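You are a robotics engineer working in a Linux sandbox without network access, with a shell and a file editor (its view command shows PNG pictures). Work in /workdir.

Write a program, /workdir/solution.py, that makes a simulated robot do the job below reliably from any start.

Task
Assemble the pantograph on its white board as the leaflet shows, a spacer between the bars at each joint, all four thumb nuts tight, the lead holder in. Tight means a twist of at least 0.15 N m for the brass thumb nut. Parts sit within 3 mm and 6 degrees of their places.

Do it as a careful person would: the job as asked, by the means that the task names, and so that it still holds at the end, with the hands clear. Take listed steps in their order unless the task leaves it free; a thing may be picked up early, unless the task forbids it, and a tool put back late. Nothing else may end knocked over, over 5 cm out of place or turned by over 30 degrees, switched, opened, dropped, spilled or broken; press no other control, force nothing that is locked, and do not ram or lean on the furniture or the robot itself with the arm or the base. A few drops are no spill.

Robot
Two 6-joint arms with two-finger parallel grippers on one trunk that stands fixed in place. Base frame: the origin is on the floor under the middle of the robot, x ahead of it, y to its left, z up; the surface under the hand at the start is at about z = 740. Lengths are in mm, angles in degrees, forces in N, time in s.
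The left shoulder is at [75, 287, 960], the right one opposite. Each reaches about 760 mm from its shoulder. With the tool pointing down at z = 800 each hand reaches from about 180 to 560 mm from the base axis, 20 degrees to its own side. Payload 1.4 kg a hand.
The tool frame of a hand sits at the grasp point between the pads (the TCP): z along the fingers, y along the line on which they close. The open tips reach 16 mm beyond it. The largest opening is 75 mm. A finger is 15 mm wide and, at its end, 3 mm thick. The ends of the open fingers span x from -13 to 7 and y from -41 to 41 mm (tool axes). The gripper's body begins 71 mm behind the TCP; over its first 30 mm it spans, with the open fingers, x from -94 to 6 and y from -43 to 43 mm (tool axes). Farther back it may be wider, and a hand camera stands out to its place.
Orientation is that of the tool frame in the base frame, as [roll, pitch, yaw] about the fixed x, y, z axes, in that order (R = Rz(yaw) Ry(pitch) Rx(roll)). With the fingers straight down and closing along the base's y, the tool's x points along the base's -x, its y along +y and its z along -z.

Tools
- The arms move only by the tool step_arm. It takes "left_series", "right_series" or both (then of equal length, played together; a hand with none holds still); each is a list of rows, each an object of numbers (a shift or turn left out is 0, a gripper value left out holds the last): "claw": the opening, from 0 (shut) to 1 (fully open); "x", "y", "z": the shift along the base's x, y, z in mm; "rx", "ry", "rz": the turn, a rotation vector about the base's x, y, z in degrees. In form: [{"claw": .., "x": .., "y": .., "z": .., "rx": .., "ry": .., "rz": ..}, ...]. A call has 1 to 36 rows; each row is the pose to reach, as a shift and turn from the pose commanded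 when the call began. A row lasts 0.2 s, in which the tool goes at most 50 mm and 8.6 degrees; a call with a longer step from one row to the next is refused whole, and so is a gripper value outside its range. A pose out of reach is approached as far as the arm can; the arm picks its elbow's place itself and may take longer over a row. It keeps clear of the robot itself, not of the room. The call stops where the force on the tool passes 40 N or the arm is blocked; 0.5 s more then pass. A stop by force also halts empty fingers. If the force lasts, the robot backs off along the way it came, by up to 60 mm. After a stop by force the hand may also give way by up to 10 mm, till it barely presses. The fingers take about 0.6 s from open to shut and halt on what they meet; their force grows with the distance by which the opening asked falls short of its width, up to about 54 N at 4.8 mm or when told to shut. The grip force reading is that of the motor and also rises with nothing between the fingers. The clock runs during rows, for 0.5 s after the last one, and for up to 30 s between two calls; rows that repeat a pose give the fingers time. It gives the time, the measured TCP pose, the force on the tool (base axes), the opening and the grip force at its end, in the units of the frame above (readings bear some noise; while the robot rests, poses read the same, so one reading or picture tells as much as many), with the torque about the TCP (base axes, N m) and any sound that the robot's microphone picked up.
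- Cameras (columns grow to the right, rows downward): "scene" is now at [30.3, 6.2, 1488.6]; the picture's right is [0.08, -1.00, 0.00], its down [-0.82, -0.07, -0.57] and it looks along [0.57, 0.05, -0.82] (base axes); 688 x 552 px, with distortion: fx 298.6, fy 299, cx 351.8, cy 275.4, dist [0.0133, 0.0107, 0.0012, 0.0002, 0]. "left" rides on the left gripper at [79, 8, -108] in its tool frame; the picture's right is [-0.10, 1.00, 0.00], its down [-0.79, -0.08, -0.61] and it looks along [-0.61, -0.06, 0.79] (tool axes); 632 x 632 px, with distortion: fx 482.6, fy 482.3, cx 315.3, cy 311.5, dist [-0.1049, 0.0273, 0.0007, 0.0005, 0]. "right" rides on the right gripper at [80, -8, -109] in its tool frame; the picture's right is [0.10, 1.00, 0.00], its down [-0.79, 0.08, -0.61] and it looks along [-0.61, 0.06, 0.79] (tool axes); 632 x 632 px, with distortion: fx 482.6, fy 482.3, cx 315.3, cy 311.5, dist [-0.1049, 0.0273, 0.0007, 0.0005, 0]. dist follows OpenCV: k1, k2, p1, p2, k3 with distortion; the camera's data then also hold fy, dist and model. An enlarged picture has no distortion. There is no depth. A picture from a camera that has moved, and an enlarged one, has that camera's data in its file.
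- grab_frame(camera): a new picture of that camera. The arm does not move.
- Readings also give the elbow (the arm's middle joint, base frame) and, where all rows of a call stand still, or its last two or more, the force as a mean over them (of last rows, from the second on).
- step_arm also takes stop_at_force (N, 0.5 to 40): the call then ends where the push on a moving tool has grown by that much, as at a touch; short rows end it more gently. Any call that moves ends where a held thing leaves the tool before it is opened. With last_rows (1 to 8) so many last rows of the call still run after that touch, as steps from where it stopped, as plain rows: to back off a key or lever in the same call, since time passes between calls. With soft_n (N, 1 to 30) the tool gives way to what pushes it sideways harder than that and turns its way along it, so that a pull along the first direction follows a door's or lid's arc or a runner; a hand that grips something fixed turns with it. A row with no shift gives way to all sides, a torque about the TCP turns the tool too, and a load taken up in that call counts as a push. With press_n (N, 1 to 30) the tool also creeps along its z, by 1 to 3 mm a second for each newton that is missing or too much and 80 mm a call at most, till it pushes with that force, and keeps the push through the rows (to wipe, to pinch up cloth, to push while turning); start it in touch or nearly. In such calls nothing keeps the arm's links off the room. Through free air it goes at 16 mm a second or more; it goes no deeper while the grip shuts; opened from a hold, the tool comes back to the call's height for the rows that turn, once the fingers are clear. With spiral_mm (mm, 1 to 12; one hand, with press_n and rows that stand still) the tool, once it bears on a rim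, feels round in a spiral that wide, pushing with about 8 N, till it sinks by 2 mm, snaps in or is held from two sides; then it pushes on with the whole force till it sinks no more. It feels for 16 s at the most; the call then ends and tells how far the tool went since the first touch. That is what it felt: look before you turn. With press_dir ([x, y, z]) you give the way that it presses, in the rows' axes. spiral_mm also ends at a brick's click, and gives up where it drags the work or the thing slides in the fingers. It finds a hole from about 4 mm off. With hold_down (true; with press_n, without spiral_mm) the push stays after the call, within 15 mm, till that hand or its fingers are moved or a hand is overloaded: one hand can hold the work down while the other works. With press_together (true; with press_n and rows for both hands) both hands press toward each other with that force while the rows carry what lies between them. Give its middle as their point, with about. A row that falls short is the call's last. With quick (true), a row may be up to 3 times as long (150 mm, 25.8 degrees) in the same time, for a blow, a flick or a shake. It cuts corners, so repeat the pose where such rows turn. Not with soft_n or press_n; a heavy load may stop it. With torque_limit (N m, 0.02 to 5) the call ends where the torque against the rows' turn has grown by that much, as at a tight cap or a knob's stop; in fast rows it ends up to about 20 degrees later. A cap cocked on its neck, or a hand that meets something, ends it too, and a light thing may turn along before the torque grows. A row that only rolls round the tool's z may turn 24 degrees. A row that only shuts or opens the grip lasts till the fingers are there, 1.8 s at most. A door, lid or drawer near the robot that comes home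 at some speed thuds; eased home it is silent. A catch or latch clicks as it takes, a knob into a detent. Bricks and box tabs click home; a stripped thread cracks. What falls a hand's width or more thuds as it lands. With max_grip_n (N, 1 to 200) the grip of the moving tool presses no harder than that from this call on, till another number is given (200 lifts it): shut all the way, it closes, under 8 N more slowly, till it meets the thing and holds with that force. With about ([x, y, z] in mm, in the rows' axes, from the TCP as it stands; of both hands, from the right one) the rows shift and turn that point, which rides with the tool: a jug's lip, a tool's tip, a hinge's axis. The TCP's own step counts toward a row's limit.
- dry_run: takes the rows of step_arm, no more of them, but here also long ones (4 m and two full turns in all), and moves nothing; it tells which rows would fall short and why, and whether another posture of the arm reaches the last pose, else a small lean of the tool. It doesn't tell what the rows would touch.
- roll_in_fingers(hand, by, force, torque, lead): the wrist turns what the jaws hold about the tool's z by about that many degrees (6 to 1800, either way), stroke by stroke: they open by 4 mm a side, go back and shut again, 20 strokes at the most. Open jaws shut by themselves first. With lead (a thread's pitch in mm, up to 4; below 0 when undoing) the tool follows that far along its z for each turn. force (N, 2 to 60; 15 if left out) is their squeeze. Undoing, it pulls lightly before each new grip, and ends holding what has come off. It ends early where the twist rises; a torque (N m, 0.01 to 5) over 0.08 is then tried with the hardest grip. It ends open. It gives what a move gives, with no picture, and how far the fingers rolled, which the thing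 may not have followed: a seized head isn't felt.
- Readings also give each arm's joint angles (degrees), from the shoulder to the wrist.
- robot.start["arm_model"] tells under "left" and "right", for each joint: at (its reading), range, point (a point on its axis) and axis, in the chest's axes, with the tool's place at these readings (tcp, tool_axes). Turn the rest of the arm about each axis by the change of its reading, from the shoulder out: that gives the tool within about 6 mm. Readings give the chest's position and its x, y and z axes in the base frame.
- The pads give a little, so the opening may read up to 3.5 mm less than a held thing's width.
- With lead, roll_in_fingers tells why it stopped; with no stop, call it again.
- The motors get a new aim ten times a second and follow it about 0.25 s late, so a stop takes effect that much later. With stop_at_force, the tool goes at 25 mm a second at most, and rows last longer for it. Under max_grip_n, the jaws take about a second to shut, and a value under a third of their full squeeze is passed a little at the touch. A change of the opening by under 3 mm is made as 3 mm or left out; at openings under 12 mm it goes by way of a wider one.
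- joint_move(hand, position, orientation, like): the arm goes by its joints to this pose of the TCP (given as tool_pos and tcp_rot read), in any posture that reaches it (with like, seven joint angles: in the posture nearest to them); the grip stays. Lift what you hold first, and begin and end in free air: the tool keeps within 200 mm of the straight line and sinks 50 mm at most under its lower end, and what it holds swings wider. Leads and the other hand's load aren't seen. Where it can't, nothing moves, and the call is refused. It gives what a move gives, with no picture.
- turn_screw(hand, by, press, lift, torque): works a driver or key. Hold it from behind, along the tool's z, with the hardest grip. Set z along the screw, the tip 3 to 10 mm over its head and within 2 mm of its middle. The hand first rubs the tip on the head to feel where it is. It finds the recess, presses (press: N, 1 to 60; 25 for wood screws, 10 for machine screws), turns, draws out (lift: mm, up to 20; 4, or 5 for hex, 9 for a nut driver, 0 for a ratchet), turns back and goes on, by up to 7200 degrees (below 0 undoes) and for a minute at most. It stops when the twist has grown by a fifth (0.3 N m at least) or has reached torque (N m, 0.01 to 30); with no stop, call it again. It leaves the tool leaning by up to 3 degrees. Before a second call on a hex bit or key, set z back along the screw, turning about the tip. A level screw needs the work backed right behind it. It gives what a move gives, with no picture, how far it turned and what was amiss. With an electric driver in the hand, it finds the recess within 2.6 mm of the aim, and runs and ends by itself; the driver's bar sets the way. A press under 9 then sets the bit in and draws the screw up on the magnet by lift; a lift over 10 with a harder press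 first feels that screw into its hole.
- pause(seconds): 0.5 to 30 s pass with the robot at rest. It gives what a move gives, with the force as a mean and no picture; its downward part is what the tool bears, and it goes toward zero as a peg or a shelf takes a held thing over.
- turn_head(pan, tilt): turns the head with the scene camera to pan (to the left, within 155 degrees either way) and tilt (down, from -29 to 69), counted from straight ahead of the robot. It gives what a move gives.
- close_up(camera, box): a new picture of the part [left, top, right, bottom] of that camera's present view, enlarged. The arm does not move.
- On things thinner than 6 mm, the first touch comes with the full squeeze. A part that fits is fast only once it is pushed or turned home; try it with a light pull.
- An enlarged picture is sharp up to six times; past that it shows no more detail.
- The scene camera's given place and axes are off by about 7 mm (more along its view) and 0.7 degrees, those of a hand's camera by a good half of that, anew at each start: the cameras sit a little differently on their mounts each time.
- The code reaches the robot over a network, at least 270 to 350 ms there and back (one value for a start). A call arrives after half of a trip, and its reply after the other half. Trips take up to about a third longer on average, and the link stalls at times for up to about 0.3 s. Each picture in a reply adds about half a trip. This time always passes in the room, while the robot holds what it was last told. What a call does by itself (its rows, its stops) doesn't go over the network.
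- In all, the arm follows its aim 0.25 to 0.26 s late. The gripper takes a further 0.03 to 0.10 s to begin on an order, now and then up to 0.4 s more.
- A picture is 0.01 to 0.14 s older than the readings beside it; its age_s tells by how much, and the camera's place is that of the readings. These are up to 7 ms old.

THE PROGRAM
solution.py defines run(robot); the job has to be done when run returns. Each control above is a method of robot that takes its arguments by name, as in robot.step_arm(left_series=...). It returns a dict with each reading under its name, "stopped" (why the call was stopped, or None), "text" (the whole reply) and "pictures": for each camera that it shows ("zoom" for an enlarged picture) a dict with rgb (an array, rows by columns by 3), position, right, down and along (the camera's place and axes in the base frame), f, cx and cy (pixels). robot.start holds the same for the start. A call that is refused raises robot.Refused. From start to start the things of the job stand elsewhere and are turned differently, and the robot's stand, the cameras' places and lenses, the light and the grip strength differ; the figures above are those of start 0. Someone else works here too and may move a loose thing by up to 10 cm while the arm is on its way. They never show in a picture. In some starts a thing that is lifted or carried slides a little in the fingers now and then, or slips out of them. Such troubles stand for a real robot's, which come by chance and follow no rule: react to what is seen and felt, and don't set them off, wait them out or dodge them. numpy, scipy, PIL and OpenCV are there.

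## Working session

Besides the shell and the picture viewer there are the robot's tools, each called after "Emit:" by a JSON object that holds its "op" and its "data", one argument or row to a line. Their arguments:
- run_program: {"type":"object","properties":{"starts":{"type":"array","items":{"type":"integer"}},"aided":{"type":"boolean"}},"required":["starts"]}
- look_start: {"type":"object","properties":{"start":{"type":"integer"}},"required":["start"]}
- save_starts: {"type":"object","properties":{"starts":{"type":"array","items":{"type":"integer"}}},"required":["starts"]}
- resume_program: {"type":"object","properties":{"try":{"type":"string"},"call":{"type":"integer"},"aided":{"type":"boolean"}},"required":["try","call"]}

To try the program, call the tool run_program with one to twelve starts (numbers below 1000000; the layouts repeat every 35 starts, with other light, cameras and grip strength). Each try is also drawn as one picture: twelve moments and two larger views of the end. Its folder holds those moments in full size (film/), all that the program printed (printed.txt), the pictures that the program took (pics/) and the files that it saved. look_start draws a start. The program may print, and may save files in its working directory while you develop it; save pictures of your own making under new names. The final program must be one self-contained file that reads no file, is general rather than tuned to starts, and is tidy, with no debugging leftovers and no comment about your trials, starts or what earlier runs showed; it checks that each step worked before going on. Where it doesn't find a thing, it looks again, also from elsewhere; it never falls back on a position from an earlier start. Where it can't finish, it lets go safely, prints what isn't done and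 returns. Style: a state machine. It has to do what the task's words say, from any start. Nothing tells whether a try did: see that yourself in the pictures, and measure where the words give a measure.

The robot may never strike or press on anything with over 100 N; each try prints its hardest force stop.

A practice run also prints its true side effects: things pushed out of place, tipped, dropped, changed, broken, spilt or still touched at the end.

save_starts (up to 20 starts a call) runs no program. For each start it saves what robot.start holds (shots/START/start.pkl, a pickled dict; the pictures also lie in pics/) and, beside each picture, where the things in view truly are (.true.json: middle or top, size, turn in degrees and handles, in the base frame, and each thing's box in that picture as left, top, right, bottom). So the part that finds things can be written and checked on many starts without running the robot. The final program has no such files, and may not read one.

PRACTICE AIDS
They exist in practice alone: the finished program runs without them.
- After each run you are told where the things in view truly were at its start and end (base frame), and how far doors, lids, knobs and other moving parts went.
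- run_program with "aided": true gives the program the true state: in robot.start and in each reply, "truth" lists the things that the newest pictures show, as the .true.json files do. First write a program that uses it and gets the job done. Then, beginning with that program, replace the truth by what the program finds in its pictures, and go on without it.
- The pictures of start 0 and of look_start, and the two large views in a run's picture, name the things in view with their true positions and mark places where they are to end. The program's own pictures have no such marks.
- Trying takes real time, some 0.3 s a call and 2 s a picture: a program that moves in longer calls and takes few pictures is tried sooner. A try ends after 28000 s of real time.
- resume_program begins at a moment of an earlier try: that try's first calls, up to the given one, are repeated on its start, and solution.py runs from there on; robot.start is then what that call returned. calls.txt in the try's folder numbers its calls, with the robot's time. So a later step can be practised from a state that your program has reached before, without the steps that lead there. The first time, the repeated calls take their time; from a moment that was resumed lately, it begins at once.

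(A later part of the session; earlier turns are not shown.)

```bash
cd /workdir; cat src/harness.py; cat exp/common.py exp/e2.py; cat src/lib.py src/t_plan.py src/t_survey.py src/ovs.py
```

```text
import pickle as _pickle
import glob as _glob
import traceback as _traceback
import time as _time


class Spy:
    """Dev only: counts calls, keeps a log, saves and loads checkpoints."""
    def __init__(self, robot):
        self._robot, self.calls, self.start, self.Refused = robot, RESUME[1] if RESUME else 0, robot.start, robot.Refused
        self.file, self.raw = open("log.txt", "a"), open("raw.txt", "a")
        self.now, self.last_truth, self.reply, self.t0 = robot.start.get("time_s", 0), [], robot.start, _time.time()

    def __getattr__(self, name):
        if name.startswith("__"):
        method = getattr(self._robot, name)
        def call(**k):
            self.calls += 1
            reply = method(**k)
            self.now = reply.get("time_s", self.now)
            if name in ("grab_frame", "close_up"):
                self.last_truth = reply.get("truth", [])
            else:
                self.reply = reply
            plain = ("time_s", "chest", "head pan") + tuple(h + k for h in ("left", "right") for k in (
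                "_tool_pos", "_tcp_rot", "_wrist_force", "_mean force", "_ft_torque", "_finger_gap", "_grip_force", "_joint angles", "_elbow", " joints allow"))
            odd = [l for l in reply["text"].split("\n") if l.strip() and not l.startswith(plain + ("stops so far",)) and "torque grew" not in l] if name not in ("grab_frame", "close_up") else []
            if odd:
                log("TEXT", name, odd)
            hands = [h for h in ("left", "right") if h + "_series" in k or k.get("hand") == h]
            print(self.calls, self.now, name, {q: (len(v) if q.endswith("series") else v) for q, v in k.items()},
                  *[reply.get(h + q) for h in hands for q in ("_tool_pos", "_tcp_rot", "_wrist_force", "_ft_torque", "_finger_gap", "_grip_force")], file=self.raw, flush=True)
            return reply
        return call


def log(*a):
    np.set_printoptions(suppress=True, linewidth=250, precision=1)
    a = [round(float(v), 2) if isinstance(v, (float, np.floating)) else v for v in a]
    print(f"[{SPY.calls} {SPY.now:.0f}s]", *a, file=SPY.file, flush=True)


def status(arm):
    return "F" + str(SPY.reply.get(arm.hand + "_wrist_force")) + " T" + str(SPY.reply.get(arm.hand + "_ft_torque")) + f" gap {arm.gap}"


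def versus(T, kind):
    """The estimate minus the truth, both relative to the board."""
    try:
        skin = kind.shape.skin
        centre = apply(T, (skin.min(0) + skin.max(0)) / 2)
        board = [t for t in SPY.last_truth if t["name"] == "pantograph board"]
        if board:
            SPY.board = flat(*board[0]["centre"][:2], BOARD_TOP, board[0]["yaw"] + 90)
        things = [t for t in SPY.last_truth if t["name"].split()[-1] == kind.name.split()[-1]]
        if not things:
            return ""
        centre = apply(SPY.board @ inv(SPY.job.scene.board), centre)
        t = min(things, key=lambda t: norm(centre - t["centre"]))
        return f"truth {t['centre']} tilt {t['tilt']} yaw {t['yaw']} d {(centre - t['centre']).round(1)} mytilt {tilt(T):.1f}"
    except Exception as e:
        return ""


def _names():
    named = {id(v): k for k, v in globals().items() if isinstance(v, (Shape, Kind)) or isinstance(v, type) and v.__module__ == Spy.__module__}
    named.update({id(g): f"GOALS[{i}]" for i, g in enumerate(GOALS)})
    named.update({id(v.shape): f"{k}.shape" for k, v in globals().items() if isinstance(v, Kind)})
    named.update({id(s): f"State.{s.name}" for s in State})
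    return named


def checkpoint(job):
    SPY.job = job
    log("==", job.state.name, f"real {_time.time() - SPY.t0:.0f} cpu {_time.process_time():.0f}")
    named = _names()
    class P(_pickle.Pickler):
        def persistent_id(self, o):
            if isinstance(o, Spy):
                return "SPY"
            if id(o) in named:
                return named[id(o)]
            if isinstance(o, Relief):
                return "None"
            if isinstance(o, np.ndarray) and o.ndim == 3 and o.shape[0] > 400 and o.shape[1] > 400:
                return f"np.zeros({o.shape}, np.uint8)"
    with open(f"state_{SPY.calls:04d}_{job.state.name}.pkl", "wb") as f:
        P(f).dump(job)


def load_state(path):
    class U(_pickle.Unpickler):
        def persistent_load(self, key):
            return eval(key)
    job = U(open(path, "rb")).load()
    if job.route is not None:
        job.route.relief = job.scene.relief(job.route.part)
    return job


class Runner:
    def __init__(self, job):
        self.job = job

    def run(self):
        try:
            self.job.run()
        except Exception:
            log("CRASH", _traceback.format_exc())
            raise
        log("END", [g.name for g in self.job.open_goals()])


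def resume(robot):
    if not RESUME:
        return Runner(Job(robot))
    job = load_state(sorted(_glob.glob(f"/workdir/runs/{RESUME[0]}/state_{RESUME[1]:04d}_{RESUME[2]}*.pkl"))[0])
    if RESUME[3:]:
        globals()["job"] = job
        SPY.job = job
        try:
            exec(open(RESUME[3]).read() if RESUME[3].endswith(".py") else RESUME[3], globals())
        except Exception:
            log("CRASH", _traceback.format_exc())
            job.state = State.DONE
    return Runner(job)


def spy(robot):
    global SPY
    SPY = Spy(robot)
    return SPY


def overlay(view, things, covers=(), name=""):
    img = ((view.rgb / 255.) ** 0.8 * 255).astype(np.uint8)
    for u in view.project(visible_edges(view, things, covers)[0]):
        cv2.circle(img, (int(u[0] * 16), int(u[1] * 16)), 12, (255, 0, 255), -1, cv2.LINE_AA, 4)
    cv2.imwrite(f"ov_{SPY.calls:04d}{name}.jpg", img[..., ::-1], [cv2.IMWRITE_JPEG_QUALITY, 80])
scene=job.scene
nut=next(p for p in scene.parts if p.kind is NUT and p.goal and not p.tight)
arm=job.arm
def truth(tag,pic=True):
    seat=scene.board@nut.goal.seat
    if pic:
        v=arm.look(seat[:3,3],90); cv2.imwrite(f'ov_{SPY.calls:04d}.jpg',v.rgb[...,::-1])
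    out=[]
    for t in SPY.last_truth:
        if ('nut' in t['name'] or 'pivot' in t['name'] or 'blue' in t['name']) and norm(np.array(t['centre'][:2])-seat[:2,3])<130: out.append((t['name'][:7],t['centre'],t['yaw'],t['tilt']))
    log(tag,out,status(arm),'err',difference(arm.pose,arm.target))
def rub_pose(pitch,floor=2.5):
    seat=scene.board@nut.goal.seat
    R=tool_rot(arm.bearing(seat[:3,3]),pitch)
    T=pose(R,seat[:3,3]-R@[FINGER_NEAR,0,FINGER_TIP])
    return raised(T,floor)
def rub(T,A,B,n,passrows=3,switch=1):
    R=turn(2,arm.bearing(T[:3,3]))
    pts=[]
    for s in (1,-1):
        pts+=[(-s*A,-s*B*(2*(k+1)/switch-1)) for k in range(switch)]
        pts+=[(-s*A+s*2*A*(k+1)/passrows,-s*B) for k in range(passrows)]
    arm.play([shifted(T,R@[u,v,0]) for u,v in pts*n]+[shifted(T,R@[-A,0,0])])
def short(tag,pic=True):
    seat=scene.board@nut.goal.seat
    if pic:
        v=arm.look(seat[:3,3],90); cv2.imwrite(f'ov_{SPY.calls:04d}.jpg',v.rgb[...,::-1])
    out=[]
    for t in SPY.last_truth:
        if ('nut' in t['name'] or 'pivot' in t['name']) and norm(np.array(t['centre'][:2])-seat[:2,3])<30: out.append((t['name'][:5],*[int(c) for c in t['centre']],int(t['yaw']),t['tilt']))
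    log(tag,*out,status(arm),'err',difference(arm.pose,arm.target))
def tool_at(pitch,angle,height):
    seat=scene.board@nut.goal.seat
    g=grasps(NUT_WIDTH,NUT.centre,[0],floor=3.0)[PITCHES.index(pitch)]
    return flat(*seat[:2,3],seat[2,3]+height,arm.bearing(seat[:3,3])+np.asarray(angle,float))@g.tool
def timed(pitch,a,b,speeds,acc=3):
    ang=np.linspace(a,b,60); q=arm.joints(tool_at(pitch,ang,3))
    marks=np.r_[0,np.cumsum((np.abs(np.diff(q,axis=0))/(0.2*np.array(speeds))).max(1))]
    count=math.ceil(marks[-1])+acc-1
    pace=np.minimum(np.minimum(np.arange(1,count+1),np.arange(count,0,-1)),acc)
    return np.interp(marks[-1]*np.cumsum(pace)/pace.sum(),marks,ang)
exec(open('/workdir/exp/common.py').read())
arm.travel(tool_at(44,0,6),scene.skyline(),37.0)
seen=sight_board(scene,arm)
h=6.0; at=0
arm.move(tool_at(44,0,h)); short('start')
SLOW,MID,FAST=(12,8,12,12,30,30),(20,14,20,20,40,40),(30,25,35,35,60,60)
for pitch,half,speeds,pre in ((44,25,SLOW,3),(44,25,SLOW,3),(44,25,MID,3),(44,25,MID,3),(44,32,MID,3),(44,32,MID,5),(44,32,SLOW,1),(48,40,SLOW,3),(48,40,MID,3),(48,40,MID,5),(48,44,FAST,1)):
    arm.play(tool_at(pitch,np.r_[timed(pitch,at,half,FAST,2),half],h),quick=True)
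    short('  back',False)
    arm.grip(0.0); short('  grip',False)
    ang=timed(pitch,half,-half,speeds)
    stopped=arm.play(tool_at(pitch,np.r_[half,ang],h-pre),torque_limit=0.1)
    short(f'stroke p{pitch} {2*half} {speeds[2]} pre{pre} rows {len(ang)} stop {stopped}')
    at=-half; h-=2*half/360
    arm.play([tool_at(pitch,at,h)],35.0); short('  open')
job.state=State.DONE
import os,json,glob,pickle,sys,time
from PIL import Image
sys.path.insert(0,'/workdir/dev')
from mont import mont
from layouts import layout
D='/workdir/src'
for _f in open(D+'/order.txt').read().split():
    exec(compile(open(D+'/'+_f).read(),_f,'exec'))
np.set_printoptions(suppress=True,linewidth=170,precision=2)
def loadfile(f):
    p=json.load(open(f[:-4]+'.json')); p['rgb']=np.array(Image.open(f).convert('RGB')); return p
def loadpic(run,n):
    return loadfile(glob.glob(f'/workdir/runs/{run}*/pics/{n:03d}_*.png')[0])
def draw(view,bodies,covers=(),up=1,img=None,col=(255,0,255),gamma=0.8):
    if img is None:
        img=cv2.resize(((view.rgb/255.)**gamma*255).astype(np.uint8),None,fx=up,fy=up,interpolation=cv2.INTER_CUBIC)
    if bodies:
        p=view.project(visible_edges(view,bodies,covers)[0])
        for u in (p+0.5)*up-0.5: cv2.circle(img,(int(u[0]*16),int(u[1]*16)),10,col,-1,cv2.LINE_AA,4)
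    return img
SURVEYS=(0,1,3,4,5,7,9,12,13,19,25,32)
def survey_pics(s):
    return [loadfile(f) for f in sorted(glob.glob(f'/workdir/runs/008_start{s}/pics/*.png'))[-4:]]
import sys; sys.path.insert(0,'/workdir/src')
import lib
from lib import *
lib.log=lambda *a:None
class R: start=pickle.load(open('/workdir/shots/0/start.pkl','rb'))
NAMES={'long brown bar':BROWN,'short pale bar':PALE,'long blue bar':BLUE,'black pivot':BLACK,'white spacer':SPACER,'red tracer pivot':RED,'green pencil socket':GREEN,'orange lead holder':HOLDER,'brass thumb nut':NUT}
def scene_of(n,flip=0,seed=0):
    sc=Scene(None); rng=np.random.default_rng(seed+n)
    if n in SURVEYS and not seed:
        sc.board,m,sc.leaflet,sc.front,ps=pickle.load(open(f'/tmp/scene{n}.pkl','rb'))
        sc.mats={RACK:m[0],STANDS:m[1]}
        for p,T in zip(sc.parts,ps): p.pose=T
        return sc
    L=layout(n); g=lambda nm:[t for t in L if t['name']==nm]
    b=g('pantograph board')[0]; br=g('long brown bar')[0]['centre']
    sc.board=flat(*b['centre'][:2],BOARD_TOP,b['yaw']+90)
    sc.mats={RACK:flat(br[0],br[1]+30,MAT_TOP),STANDS:flat(br[0],br[1]-590,MAT_TOP)}
    sc.leaflet=flat(br[0]+200,br[1]-285,TABLE); sc.front=br[0]-197
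    for nm,k in NAMES.items():
        ps=sc.loose(k)
        if k is NUT:
            for p,y in zip(ps,(90,35,-20,-75)): p.pose=sc.mats[STANDS]@flat(-105,y,0)
            continue
        if k is SPACER:
            for p,y in zip(ps,(90,35,-20,-75)): p.pose=sc.mats[STANDS]@flat(-25,y,8)
            continue
        for p,t in zip(ps,g(nm)):
            s=k.shape.skin; c=(s.min(0)+s.max(0))/2
            Rm=turn(2,t['yaw']+(180*flip if k is BLUE else 0)) if t['tilt']<3 else turn(2,rng.uniform(0,360))@turn(1,90)
            p.pose=pose(Rm,np.array(t['centre'])-Rm@c)
            if t['tilt']>3: p.pose=raised(p.pose,-sc.ground().clearance(p.pose[None],s)[0])
    return sc
def plan(n,flip=0,seed=0,verb=False):
    sc=scene_of(n,flip,seed); arms=[Arm(R,h) for h in SIDE]; out=[]; t0=time.time(); hops=0
    for goal in GOALS:
        routes=[Route(sc,arms,p,goal) for p in sc.loose(goal.kind) if p.pose is not None]
        routes.sort(key=lambda r:r.pick(False)[0])
        for r in routes:
            c,arm,gr=r.pick()
            if np.isfinite(c): break
        s=goal.kind.name.split()[1 if goal.kind in (BLUE,BROWN,PALE,NUT,HOLDER) else 0][:3]+':'
        if not np.isfinite(c):
            s+='FAIL('+('pick' if not np.isfinite(r.efforts(r.part.pose[None])).any() else 'goal' if not np.isfinite(r.holding).any() else 'route')+')'
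        else:
          s+=f'{c:.0f}'
          for _ in range(6):
            c,arm,gr=r.pick()
            arm.load=Body(goal.kind.shape,inv(gr.tool))
            T,done=r.place(arm,gr.width); hops+=1
            s+=arm.hand[0].upper()+f'{180-tilt(r.part.pose@gr.tool):.0f}>{180-tilt(T@gr.tool):.0f}'
            if verb: print(goal.name,arm.hand,r.part.centre,tilt(r.part.pose),'->',apply(T,goal.kind.centre),tilt(T),heading(T[:3,0]),'grasp',gr.tool[:3,3],gr.width,'margins',arm.margin(r.part.pose@gr.tool),arm.margin(T@gr.tool))
            r.part.pose=T
            if done: break
          else: s+='LOOP'
        r.part.pose=sc.board@goal.seat; r.part.goal=goal
        if goal.kind is NUT:
            try:
                a,tools=plan_strokes(sc,arms,r.part,arm); s+=f'/{a.hand[0]}{4*len(tools)-4}'
            except Trouble: s+='/NOTURN'
        out.append(s)
    print(n,f't{time.time()-t0:.0f} hops{hops}',*out,flush=True)
if __name__=='__main__':
    for n in sys.argv[2:]: plan(int(n),verb=sys.argv[1]=='v',flip=int(sys.argv[1]=='f'))
import sys; sys.path.insert(0,'/workdir/src')
import lib
from lib import *
class Fake:
    def __init__(s,n): s.p=survey_pics(n); s.k=0
    def grab_frame(s,camera): s.k=0; return {'pictures':{'scene':s.p[0]}}
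    def close_up(s,camera,box): s.k+=1; return {'pictures':{'zoom':s.p[[0,1,2,3,1][s.k]]}}
VERB=len(sys.argv)>1 and sys.argv[1]=='v'
lib.log=lambda *a: VERB and print(*[round(float(v),2) if isinstance(v,(float,np.floating)) else v for v in a])
lib.overlay=lambda *a,**k:None
def survey(n):
    sc=Scene(Fake(n)); sc.survey(); return sc
if __name__=='__main__':
  imgs=[]
  for n in [int(a) for a in sys.argv[2:]] or SURVEYS:
    t=time.time(); sc=survey(n); t=time.time()-t
    L=layout(n); tb=[t for t in L if t['name']=='pantograph board'][0]; br=[t for t in L if 'brown' in t['name']][0]['centre']
    # align my world to the truth by mats
    a=np.array([sc.mats[RACK][:2,3],sc.board[:2,3]]); 
    toT=flat(br[0],br[1]+30,MAT_TOP)@inv(sc.mats[RACK])
    bad=[]
    for th in L:
        if 'board' in th['name']: continue
        ps=[p for p in sc.parts if p.pose is not None and p.kind.name.split()[-1]==th['name'].split()[-1] and (p.kind.name.split()[0] in th['name'])]
        def c(p):
            s=p.kind.shape.skin; return apply(toT@p.pose,(s.min(0)+s.max(0))/2)
        if not ps: bad.append(('MISSING',th['name'],th['centre'])); continue
        p=min(ps,key=lambda p:norm(c(p)-th['centre'])); e=c(p)-th['centre']
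        if norm(e)>2.5 or abs(tilt(p.pose)-th['tilt'])>3: bad.append((th['name'],th['centre'],e.round(1).tolist(),th['tilt'],round(tilt(p.pose))))
    print(n,'t',round(t,1),'front',round(sc.front-sc.mats[RACK][0,3]),'missing',[p.kind.name for p in sc.missing()],*bad,sep=' ')
    v=View.of(survey_pics(n)[3]); v.camera=sc.correction@v.camera
    imgs.append(draw(v,[p.body for p in sc.parts if p.pose is not None],up=2)[120:1000,330:1250])
    pickle.dump((sc.board,list(sc.mats.values()),sc.leaflet,sc.front,[p.pose for p in sc.parts]),open(f'/tmp/scene{n}.pkl','wb'))
  mont(imgs,min(4,len(imgs)),scale=0.52 if len(imgs)>2 else 1)
import sys,glob,cv2,numpy as np
sys.path.insert(0,'/workdir/dev')
run,cols,scale=sys.argv[1],int(sys.argv[2]),float(sys.argv[3])
ims=[]
for n in sys.argv[4:]:
    num=''.join(c for c in n if c.isdigit()); suf=n[len(num):]
    fs=sorted(glob.glob(f'/workdir/runs/{run}*/ov_{int(num):04d}{suf}.jpg')) or sorted(glob.glob(f'/workdir/runs/{run}*/ov_{int(num):04d}*.jpg'))
    im=cv2.imread(fs[0]); im=cv2.resize(im,(int(632*scale),int(632*scale*im.shape[0]/im.shape[1])),interpolation=cv2.INTER_AREA)
    cv2.putText(im,n,(4,16),0,0.55,(0,255,255),2); ims.append(im)
h=max(i.shape[0] for i in ims); w=ims[0].shape[1]
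out=np.zeros((h*((len(ims)-1)//cols+1),w*cols,3),np.uint8)
for k,i in enumerate(ims): out[k//cols*h:k//cols*h+i.shape[0],k%cols*w:k%cols*w+w]=i
cv2.imwrite('/tmp/m.png',out)
```

```bash
cd /workdir/runs; ls; grep -E "==|FETCH|TROUBLE|TIGHTEN" 021_start23/log.txt | cut -c1-150 | head -150
```

```text
003_start9
004_start9
005_start10
006_start10
007_start10
007_start3
008_start0
008_start1
008_start12
008_start13
008_start19
008_start25
008_start3
008_start32
008_start4
008_start5
008_start7
008_start9
009_start31
010_start31
011_start31
012_start31
013_start31
014_start31
015_start31
016_start31
017_start31
018_start31
019_start31
020_start31
021_start23
021_start31
022_start23
023_start23
[0 0s] == SURVEY real 0 cpu 2
[8 8s] == CALIBRATE real 63 cpu 40
[54 162s] == CHOOSE real 240 cpu 70
[54 162s] == FETCH real 241 cpu 70
[54 162s] FETCH green pencil socket in the pencil pocket right cost 0.41 at [ 582.3 -403.4  763. ] lean 0.5 width 20
[62 184s] == INSERT real 259 cpu 72
[74 208s] == CHECK real 303 cpu 74
[75 208s] == CHOOSE real 305 cpu 74
[75 208s] == FETCH real 306 cpu 75
[75 208s] FETCH red tracer pivot in the tracer pocket right cost 0.71 at [ 626.2 -296.7  758. ] lean 28.32 width 6
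[83 224s] == INSERT real 327 cpu 76
[106 258s] == CHECK real 389 cpu 80
[107 258s] == CHOOSE real 390 cpu 80
[107 258s] == FETCH real 391 cpu 81
[107 258s] FETCH black pivot in the top pocket right cost 1.56 at [ 494.2 -173.8  758. ] lean 40.14 width 6
[114 270s] == INSERT real 409 cpu 83
[127 291s] == CHECK real 447 cpu 85
[128 291s] == CHOOSE real 448 cpu 85
[128 291s] == FETCH real 449 cpu 86
[128 291s] FETCH black pivot in the left pocket right cost 1.44 at [ 696.7 -386.1  758.1] lean 40.27 width 6
[135 304s] == INSERT real 466 cpu 87
[148 327s] == CHECK real 504 cpu 90
[152 329s] == CHOOSE real 512 cpu 91
[152 329s] == FETCH real 512 cpu 91
[152 329s] FETCH black pivot in the right pocket right cost 1.51 at [ 701.7 -169.   758.1] lean 40.37 width 6
[159 342s] == INSERT real 528 cpu 92
[173 362s] == CHECK real 560 cpu 94
[177 364s] == CHOOSE real 567 cpu 94
[177 364s] == FETCH real 568 cpu 95
[177 364s] FETCH long brown bar from anchor to top left cost 0.45 at [550.2 289.4 765.6] lean 20.07 width 22
[185 384s] == INSERT real 589 cpu 96
[215 433s] == CHECK real 671 cpu 105
[216 433s] == CHOOSE real 673 cpu 106
[216 433s] == FETCH real 673 cpu 106
[216 433s] FETCH short pale bar from tracer to right left cost 0.52 at [548.8 349.2 766.1] lean 19.98 width 22
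[224 446s] == INSERT real 688 cpu 107
[241 475s] == CHECK real 746 cpu 111
[242 475s] == CHOOSE real 748 cpu 112
[242 475s] == FETCH real 749 cpu 112
[242 475s] FETCH spacer on the top joint right cost 2.0 at [ 533.9 -211.2  760. ] lean 40.02 width 20
[250 495s] == INSERT real 768 cpu 113
[264 518s] == CHECK real 800 cpu 114
[265 518s] == CHOOSE real 801 cpu 115
[265 518s] == FETCH real 802 cpu 115
[265 518s] FETCH spacer on the left joint right cost 1.41 at [ 535.8 -321.3  760. ] lean 28.01 width 20
[272 530s] == INSERT real 817 cpu 116
[287 555s] == CHECK real 852 cpu 117
[288 555s] == CHOOSE real 854 cpu 117
[288 555s] == FETCH real 854 cpu 118
[288 555s] FETCH spacer on the right joint right cost 0.87 at [ 534.8 -266.3  760. ] lean 20.05 width 20
[296 569s] == INSERT real 870 cpu 119
[307 587s] == CHECK real 903 cpu 120
[308 587s] == CHOOSE real 905 cpu 120
[308 587s] == FETCH real 906 cpu 121
[308 587s] FETCH spacer on the tracer joint right cost 0.63 at [ 536.8 -376.3  760. ] lean 10.1 width 20
[316 601s] == INSERT real 922 cpu 122
[338 635s] == CHECK real 975 cpu 124
[339 635s] == CHOOSE real 977 cpu 124
[339 635s] == FETCH real 977 cpu 124
[339 635s] FETCH short pale bar from left to tracer left cost 0.97 at [551.1 231.3 765.7] lean 27.97 width 22
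[348 656s] == INSERT real 999 cpu 125
[364 682s] == CHECK real 1076 cpu 129
[365 682s] == CHOOSE real 1078 cpu 129
[365 682s] == FETCH real 1079 cpu 131
[365 682s] FETCH long blue bar from top to pencil left cost 7.21 at [547.7 407.  766.2] lean 10.03 width 22
[372 696s] == LAY_DOWN real 1100 cpu 132
[380 713s] == FETCH real 1130 cpu 134
[380 713s] FETCH long blue bar from top to pencil right cost 2.44 at [427.9 301.1 753.9] lean 40.0 width 22
[393 741s] == INSERT real 1168 cpu 136
[417 782s] == CHECK real 1290 cpu 144
[418 782s] == CHOOSE real 1292 cpu 144
[418 782s] == FETCH real 1293 cpu 146
[418 782s] FETCH thumb nut on the top joint right cost 1.59 at [ 454.7 -267.7  757.6] lean 39.94 width 25.0
[420 788s] == CHOOSE real 1300 cpu 146
[420 788s] == FETCH real 1301 cpu 147
[420 788s] FETCH thumb nut on the top joint right cost 1.59 at [ 456.6 -377.7  757.6] lean 40.01 width 25.0
[422 791s] == CHOOSE real 1306 cpu 147
[422 791s] == FETCH real 1307 cpu 147
[422 791s] FETCH thumb nut on the top joint right cost 1.59 at [ 455.7 -322.6  757.5] lean 39.95 width 25.0
[424 794s] == CHOOSE real 1312 cpu 148
[424 794s] == FETCH real 1312 cpu 148
[424 794s] FETCH thumb nut on the top joint right cost 1.59 at [ 453.7 -212.7  757.6] lean 40.0 width 25.0
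[432 806s] == INSERT real 1329 cpu 149
[446 828s] == CHECK real 1389 cpu 151
[447 828s] == CHOOSE real 1391 cpu 151
[447 828s] == TIGHTEN real 1391 cpu 151
[447 828s] TIGHTEN thumb nut on the top joint right 23 48.0
[622 1262s] TROUBLE TIGHTEN the nut turns without binding
[622 1262s] == RECOVER real 3095 cpu 154
[622 1262s] == SURVEY real 3095 cpu 154
[628 1270s] == CHOOSE real 3130 cpu 164
[628 1270s] == TIGHTEN real 3130 cpu 164
[628 1270s] TIGHTEN thumb nut on the top joint right 23 48.0
[649 1334s] TROUBLE TIGHTEN the fingers missed the nut
[649 1334s] == RECOVER real 3339 cpu 165
[650 1336s] == SURVEY real 3347 cpu 165
[656 1343s] == CHOOSE real 3392 cpu 176
[656 1343s] == TIGHTEN real 3392 cpu 176
[656 1343s] TIGHTEN thumb nut on the top joint right 23 48.0
[753 1590s] TROUBLE TIGHTEN the nut binds above its seat
[753 1590s] == RECOVER real 4633 cpu 178
[753 1590s] == SURVEY real 4633 cpu 178
[759 1598s] == CHOOSE real 4662 cpu 187
[759 1598s] == TIGHTEN real 4662 cpu 187
[759 1598s] TIGHTEN thumb nut on the top joint right 23 48.0
[768 1628s] TROUBLE TIGHTEN the fingers missed the nut
[768 1628s] == RECOVER real 4717 cpu 188
[769 1629s] == SURVEY real 4718 cpu 188
[775 1636s] == CHOOSE real 4747 cpu 196
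[775 1636s] == TIGHTEN real 4747 cpu 196
[775 1636s] TIGHTEN thumb nut on the top joint right 23 48.0
[780 1660s] TROUBLE TIGHTEN the fingers missed the nut
[780 1660s] == RECOVER real 4766 cpu 197
[781 1662s] == SURVEY real 4768 cpu 197
[787 1669s] == CHOOSE real 4798 cpu 205
[787 1669s] == TIGHTEN real 4798 cpu 205
[787 1669s] TIGHTEN thumb nut on the top joint right 23 48.0
[789 1687s] TROUBLE TIGHTEN the board is not where it was
[789 1687s] == RECOVER real 4812 cpu 206
[789 1687s] == SURVEY real 4812 cpu 206
[795 1696s] == CHOOSE real 4840 cpu 215
[795 1696s] == TIGHTEN real 4840 cpu 215
[795 1696s] TIGHTEN thumb nut on the top joint right 23 48.0
[800 1720s] TROUBLE TIGHTEN the fingers missed the nut
[800 1720s] == RECOVER real 4858 cpu 216
[801 1721s] == SURVEY real 4860 cpu 216
[807 1729s] == CHOOSE real 4889 cpu 224
[807 1729s] == TIGHTEN real 4889 cpu 224
[807 1729s] TIGHTEN thumb nut on the top joint right 23 48.0
[812 1752s] TROUBLE TIGHTEN the fingers missed the nut
[812 1752s] == RECOVER real 4907 cpu 225
[813 1753s] == SURVEY real 4908 cpu 225
[819 1761s] == CHOOSE real 4937 cpu 233
[819 1761s] == TIGHTEN real 4937 cpu 233
[819 1761s] TIGHTEN thumb nut on the top joint right 23 48.0
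[821 1779s] TROUBLE TIGHTEN the board is not where it was
[821 1779s] == RECOVER real 4949 cpu 234
[821 1779s] == SURVEY real 4949 cpu 234
[827 1788s] == CHOOSE real 4981 cpu 243
[827 1788s] == TIGHTEN real 4981 cpu 243
[827 1788s] TIGHTEN thumb nut on the top joint right 23 48.0
[829 1806s] TROUBLE TIGHTEN the board is not where it was
[829 1806s] == RECOVER real 4995 cpu 244
[829 1806s] == SURVEY real 4995 cpu 244
[835 1814s] == CHOOSE real 5026 cpu 252
[835 1814s] == TIGHTEN real 5026 cpu 252
[835 1814s] TIGHTEN thumb nut on the top joint right 23 48.0
[837 1833s] TROUBLE TIGHTEN the board is not where it was
[837 1833s] == RECOVER real 5039 cpu 253
[837 1833s] == SURVEY real 5039 cpu 253
```

```bash
cd /workdir/runs; grep -l "left the tool" */*.txt; grep -n "left the tool" */log.txt */printed.txt 2>/dev/null | cut -c1-260; grep -E "TROUBLE|FETCH [a-z]|TIGHTEN [a-z]|== (SEEK|LAY)" 021_start31/log.txt | cut -c1-150 | head -70; ls 021_start31 | grep -v -E "^ov_|^state_"
```

```text
016_start31/log.txt
019_start31/log.txt
016_start31/log.txt:8:[119 232s] TEXT step_arm ['stopped in row 2 (right hand): the held thing left the tool; the commanded pose is now the measured one']
019_start31/log.txt:27:[195 396s] TEXT step_arm ['stopped in row 7 (right hand): the held thing left the tool; the commanded pose is now the measured one']
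[54 156s] == FETCH real 229 cpu 60
[54 156s] FETCH green pencil socket in the pencil pocket right cost 0.21 at [ 539.1 -260.2  763. ] lean 0.24 width 14
[79 204s] == FETCH real 293 cpu 65
[79 204s] FETCH red tracer pivot in the tracer pocket right cost 0.12 at [ 510.4 -188.   758. ] lean 9.74 width 6
[107 252s] == FETCH real 373 cpu 71
[107 252s] FETCH black pivot in the top pocket left cost 0.73 at [479.5 -93.2 758. ] lean 28.24 width 6
[177 362s] == FETCH real 573 cpu 81
[177 362s] FETCH black pivot in the left pocket left cost 0.76 at [ 411.3 -160.1  758. ] lean 28.3 width 6
[197 394s] == FETCH real 649 cpu 114
[197 394s] FETCH black pivot in the right pocket right cost 10.24 at [ 255.3 -281.1  759. ] lean 0.14 width 20
[202 438s] == FETCH real 686 cpu 117
[202 438s] FETCH black pivot in the right pocket right cost 0.28 at [ 255.1 -282.4  758.1] lean 12.07 width 6
[225 474s] TROUBLE CHECK the black pivot does not sit in its place
[231 483s] == FETCH real 772 cpu 140
[231 483s] FETCH black pivot in the right pocket left cost 0.11 at [428.8  37.3 765. ] lean 9.9 width 6
[233 511s] == FETCH real 787 cpu 141
[233 511s] FETCH black pivot in the right pocket left cost 0.11 at [434.   35.9 756. ] lean 9.64 width 6
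[257 541s] TROUBLE CHECK the black pivot does not sit in its place
[263 549s] == FETCH real 869 cpu 163
[263 549s] FETCH black pivot in the right pocket left cost 0.11 at [433.3  35.  755.8] lean 9.24 width 6
[288 606s] TROUBLE CHECK the black pivot does not sit in its place
[294 614s] == FETCH real 969 cpu 186
[294 614s] FETCH black pivot in the right pocket left cost 0.11 at [433.7  35.  755.5] lean 9.32 width 6
[320 672s] TROUBLE CHECK the black pivot does not sit in its place
[326 680s] == FETCH real 1072 cpu 208
[326 680s] FETCH black pivot in the right pocket left cost 0.11 at [434.1  36.  755.5] lean 9.39 width 6
[349 734s] TROUBLE CHECK the black pivot does not sit in its place
[355 742s] == FETCH real 1189 cpu 236
[355 742s] FETCH black pivot in the right pocket left cost 0.11 at [434.1  35.9 755.9] lean 9.3 width 6
[379 803s] TROUBLE CHECK the black pivot does not sit in its place
[385 811s] == FETCH real 1339 cpu 291
[385 811s] FETCH black pivot in the right pocket right cost 10.21 at [428.1  37.  767.6] lean 10.82 width 20
[389 862s] TROUBLE FETCH the black pivot is not where it was
[395 871s] == FETCH real 1424 cpu 317
[395 871s] FETCH black pivot in the right pocket left cost 0.12 at [429.2  37.3 765.2] lean 11.15 width 6
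[397 903s] TROUBLE FETCH the black pivot is not where it was
[404 911s] == FETCH real 1487 cpu 339
[404 911s] FETCH black pivot in the right pocket left cost 0.34 at [427.1  37.4 768.5] lean 21.28 width 6
[408 944s] TROUBLE FETCH the black pivot is not where it was
[414 952s] == FETCH real 1549 cpu 359
[414 952s] FETCH black pivot in the right pocket left cost 0.11 at [428.3  37.8 765. ] lean 9.94 width 6
[416 980s] TROUBLE FETCH the black pivot is not where it was
[423 988s] == FETCH real 1601 cpu 378
[423 988s] FETCH black pivot in the right pocket left cost 0.11 at [433.3  35.6 756.2] lean 9.97 width 6
[447 1042s] TROUBLE CHECK the black pivot does not sit in its place
[453 1050s] == FETCH real 1704 cpu 399
[453 1050s] FETCH black pivot in the right pocket left cost 0.11 at [434.2  35.3 754.7] lean 9.42 width 6
[476 1104s] TROUBLE CHECK the black pivot does not sit in its place
[482 1111s] == FETCH real 1800 cpu 421
[482 1111s] FETCH black pivot in the right pocket left cost 0.11 at [433.7  34.8 754.8] lean 9.39 width 6
[506 1167s] TROUBLE CHECK the black pivot does not sit in its place
[512 1175s] == FETCH real 1887 cpu 444
[512 1175s] FETCH black pivot in the right pocket left cost 0.11 at [434.1  36.1 755.4] lean 9.55 width 6
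[535 1230s] == FETCH real 1940 cpu 447
[535 1230s] FETCH long brown bar from anchor to top left cost 0.09 at [393.4 382.8 765.8] lean 0.39 width 22
[560 1274s] == FETCH real 2020 cpu 456
[560 1274s] FETCH short pale bar from tracer to right left cost 0.05 at [393.9 324.8 766.2] lean 0.71 width 22
[585 1315s] == FETCH real 2082 cpu 463
[585 1315s] FETCH spacer on the top joint left cost 0.36 at [ 374.6 -117.3  760. ] lean 20.09 width 20
[606 1350s] == FETCH real 2124 cpu 467
[606 1350s] FETCH spacer on the left joint left cost 1.2 at [ 375.3 -172.4  760. ] lean 28.13 width 20
[626 1385s] == FETCH real 2168 cpu 470
[626 1385s] FETCH spacer on the right joint right cost 0.37 at [ 376.7 -282.5  760. ] lean 19.91 width 20
[661 1444s] TROUBLE CHECK the spacer does not sit in its place
[667 1453s] == FETCH real 2311 cpu 492
[667 1453s] FETCH spacer on the right joint right cost 0.66 at [ 376.3 -227.3  760. ] lean 9.94 width 20
[694 1514s] TROUBLE CHECK the spacer does not sit in its place
[700 1523s] == SEEK real 2438 cpu 511
[702 1546s] == FETCH real 2455 cpu 513
[702 1546s] FETCH spacer on the right joint left cost 0.63 at [417.8  20.3 760.5] lean 0.16 width 20
calls.txt
film
film.png
log.txt
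pics
printed.txt
raw.txt
solution.py
```

```bash
cd /workdir/runs; head -20 021_start23/raw.txt | cut -c1-250; ls 021_start23/pics | head -24; head -5 021_start23/calls.txt; grep -c . 021_start23/raw.txt; grep -cE "grab_frame|close_up" 021_start23/raw.txt; ls 021_start23/pics/*.png | wc -l; cat 023_start23/log.txt | cut -c1-220 | grep stroke; cat 021_start23/pics/010_*.json | head -50
```

```text
1 3.2 step_arm {'left_series': 12} [181.0, 526.6, 974.1] [178.7, 10.0, -118.2] [0.4, 0.8, 0.3] [0.0, -0.02, 0.05] 74.9 0.1
2 6.5 step_arm {'right_series': 12} [182.3, -526.9, 975.0] [-178.7, 10.0, 118.4] [-1.0, 1.1, -1.2] [0.01, -0.04, 0.02] 74.9 0.1
3 8.0 turn_head {'pan': 0, 'tilt': 56}
4 8.0 grab_frame {'camera': 'scene'}
5 8.0 close_up {'camera': 'scene', 'box': [286, 221, 412, 322]}
6 8.0 close_up {'camera': 'scene', 'box': [166, 199, 339, 338]}
7 8.0 close_up {'camera': 'scene', 'box': [358, 198, 530, 336]}
8 8.0 close_up {'camera': 'scene', 'box': [263, 199, 435, 337]}
9 55.0 step_arm {'left_series': 27} [505.3, 42.5, 863.3] [-179.2, 14.7, 150.3] [-2.8, 1.5, 1.2] [-0.01, -0.01, -0.02] 74.9 0.1
10 56.6 step_arm {'left_series': 4} [505.6, 42.5, 862.8] [-179.2, 14.7, 150.4] [-1.4, 1.0, 0.7] [0.01, 0.02, -0.06] 74.9 0.1
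11 56.6 close_up {'camera': 'left', 'box': [90, 53, 536, 499]}
12 59.2 step_arm {'left_series': 4} [506.3, 42.7, 862.6] [-179.1, 14.7, 150.4] [-1.1, 0.4, 0.5] [0.02, 0.01, -0.01] 19.8 0.0
13 59.2 close_up {'camera': 'left', 'box': [188, 151, 438, 401]}
14 63.4 step_arm {'left_series': 1} [506.2, 43.0, 861.2] [-179.1, 14.6, 150.4] [1.2, -0.4, -0.5] [0.01, 0.03, 0.0] 74.9 0.0
15 63.4 grab_frame {'camera': 'left'}
16 67.8 step_arm {'left_series': 7} [471.6, -34.4, 838.7] [175.6, 16.1, 171.7] [3.6, -2.6, 0.1] [0.04, 0.02, 0.02] 74.9 0.1
17 67.8 grab_frame {'camera': 'left'}
18 73.2 step_arm {'left_series': 14} [443.0, 13.5, 846.3] [-176.4, 5.6, 101.1] [-5.2, 3.0, 0.5] [0.02, -0.02, 0.05] 74.9 0.1
19 73.2 grab_frame {'camera': 'left'}
20 78.2 step_arm {'left_series': 11} [532.0, 4.4, 836.7] [179.0, 28.9, 145.2] [0.4, -0.4, -0.2] [0.0, 0.01, 0.01] 74.9 0.1
000_left.json
000_left.png
000_right.json
000_right.png
000_scene.json
000_scene.png
005_scene.json
005_scene.png
006_zoom.json
006_zoom.png
008_zoom.json
008_zoom.png
009_zoom.json
009_zoom.png
010_zoom.json
010_zoom.png
014_zoom.json
014_zoom.png
016_zoom.json
016_zoom.png
019_left.json
019_left.png
021_left.json
021_left.png
1 3.2 s step_arm
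2 6.5 s step_arm
3 8.0 s turn_head
4 8.3 s grab_frame
5 16.8 s close_up
862
217
220
[455 841s] stroke p44 50 12 pre3 rows 12 stop False ('black', 631, -2, 774, 1, 2) ('brass', 631, -3, 796, -180, 2) F[-4.3, -0.8, 1.8] T[-0.05, 0.02, 0.05] gap 23.6 err [ 1.1 -0.2  4.1 -0.1 -0.1  0.6]
[461 850s] stroke p44 50 12 pre3 rows 12 stop False ('black', 631, -2, 774, 1, 2) ('brass', 631, -3, 796, 132, 2) F[-4.3, -2.7, 1.7] T[-0.04, 0.03, 0.03] gap 23.2 err [ 0.6 -0.9  4.3 -0.2 -0.   0.5]
[467 859s] stroke p44 50 20 pre3 rows 9 stop False ('black', 631, -2, 774, 1, 3) ('brass', 631, -3, 796, 83, 3) F[-4.9, -3.2, 0.3] T[-0.02, 0.02, 0.05] gap 23.6 err [-0.2 -1.1  3.7  0.   0.1  0.3]
[473 869s] stroke p44 50 20 pre3 rows 9 stop False ('black', 631, -2, 774, 0, 2) ('brass', 631, -3, 796, 35, 2) F[-4.8, -2.4, 0.8] T[0.0, -0.02, 0.04] gap 23.6 err [-0.2 -0.2  3.5 -0.3 -0.1  0.4]
[479 880s] stroke p44 64 20 pre3 rows 12 stop False ('black', 631, -2, 774, 1, 1) ('brass', 631, -2, 796, -27, 1) F[-6.3, -3.8, 3.2] T[-0.06, 0.05, 0.1] gap 23.6 err [ 0.7  0.   5.1 -0.2 -0.5  0.4]
[485 892s] stroke p44 64 20 pre5 rows 12 stop False ('black', 631, -1, 773, 2, 1) ('brass', 631, -2, 795, -90, 1) F[-7.7, -4.7, 4.4] T[-0.05, 0.04, 0.05] gap 23.6 err [ 1.5 -0.3  6.3 -0.2 -0.6  0.3]
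[491 904s] stroke p44 64 12 pre1 rows 17 stop False ('black', 630, -2, 774, 0, 1) ('brass', 631, -2, 795, -153, 1) F[1.6, 1.8, 1.3] T[-0.04, 0.05, 0.03] gap 23.6 err [-0.3  0.6  3.   0.3 -0.   0.3]
[497 918s] stroke p48 80 12 pre3 rows 25 stop False ('black', 631, -2, 774, 0, 2) ('brass', 631, -2, 795, 130, 2) F[-4.0, -4.1, 1.7] T[-0.03, -0.05, 0.01] gap 23.2 err [ 1.6 -0.7  4.5 -0.2 -0.2  0.7]
[503 932s] stroke p48 80 20 pre3 rows 17 stop False ('black', 630, -2, 774, 0, 1) ('brass', 631, -2, 795, 52, 1) F[-4.2, -2.7, 0.8] T[0.01, -0.04, 0.05] gap 23.6 err [ 0.3  0.5  3.  -0.1  0.   0.5]
[509 947s] stroke p48 80 20 pre5 rows 17 stop False ('black', 630, -1, 773, 1, 0) ('brass', 631, -1, 795, -27, 0) F[-5.7, -2.6, 1.9] T[-0.02, 0.0, 0.03] gap 23.6 err [ 1.  -0.5  5.2 -0.1 -0.5  0.4]
[515 960s] stroke p48 88 35 pre1 rows 13 stop False ('black', 630, -2, 774, 0, 1) ('brass', 630, -2, 794, -115, 1) F[-5.5, -3.9, 0.7] T[0.06, 0.04, 0.08] gap 23.6 err [ 0.4  0.9  1.6  0.2 -0.2  0.4]
{"position": [29.5, 0.0, 1487.4], "right": [0.0005, -1.0, 0.0], "down": [-0.83, -0.0004, -0.5578], "along": [0.5578, 0.0003, -0.83], "f": 1111.0, "cx": 355.0, "cy": 303.4, "age_s": 0.047}
```

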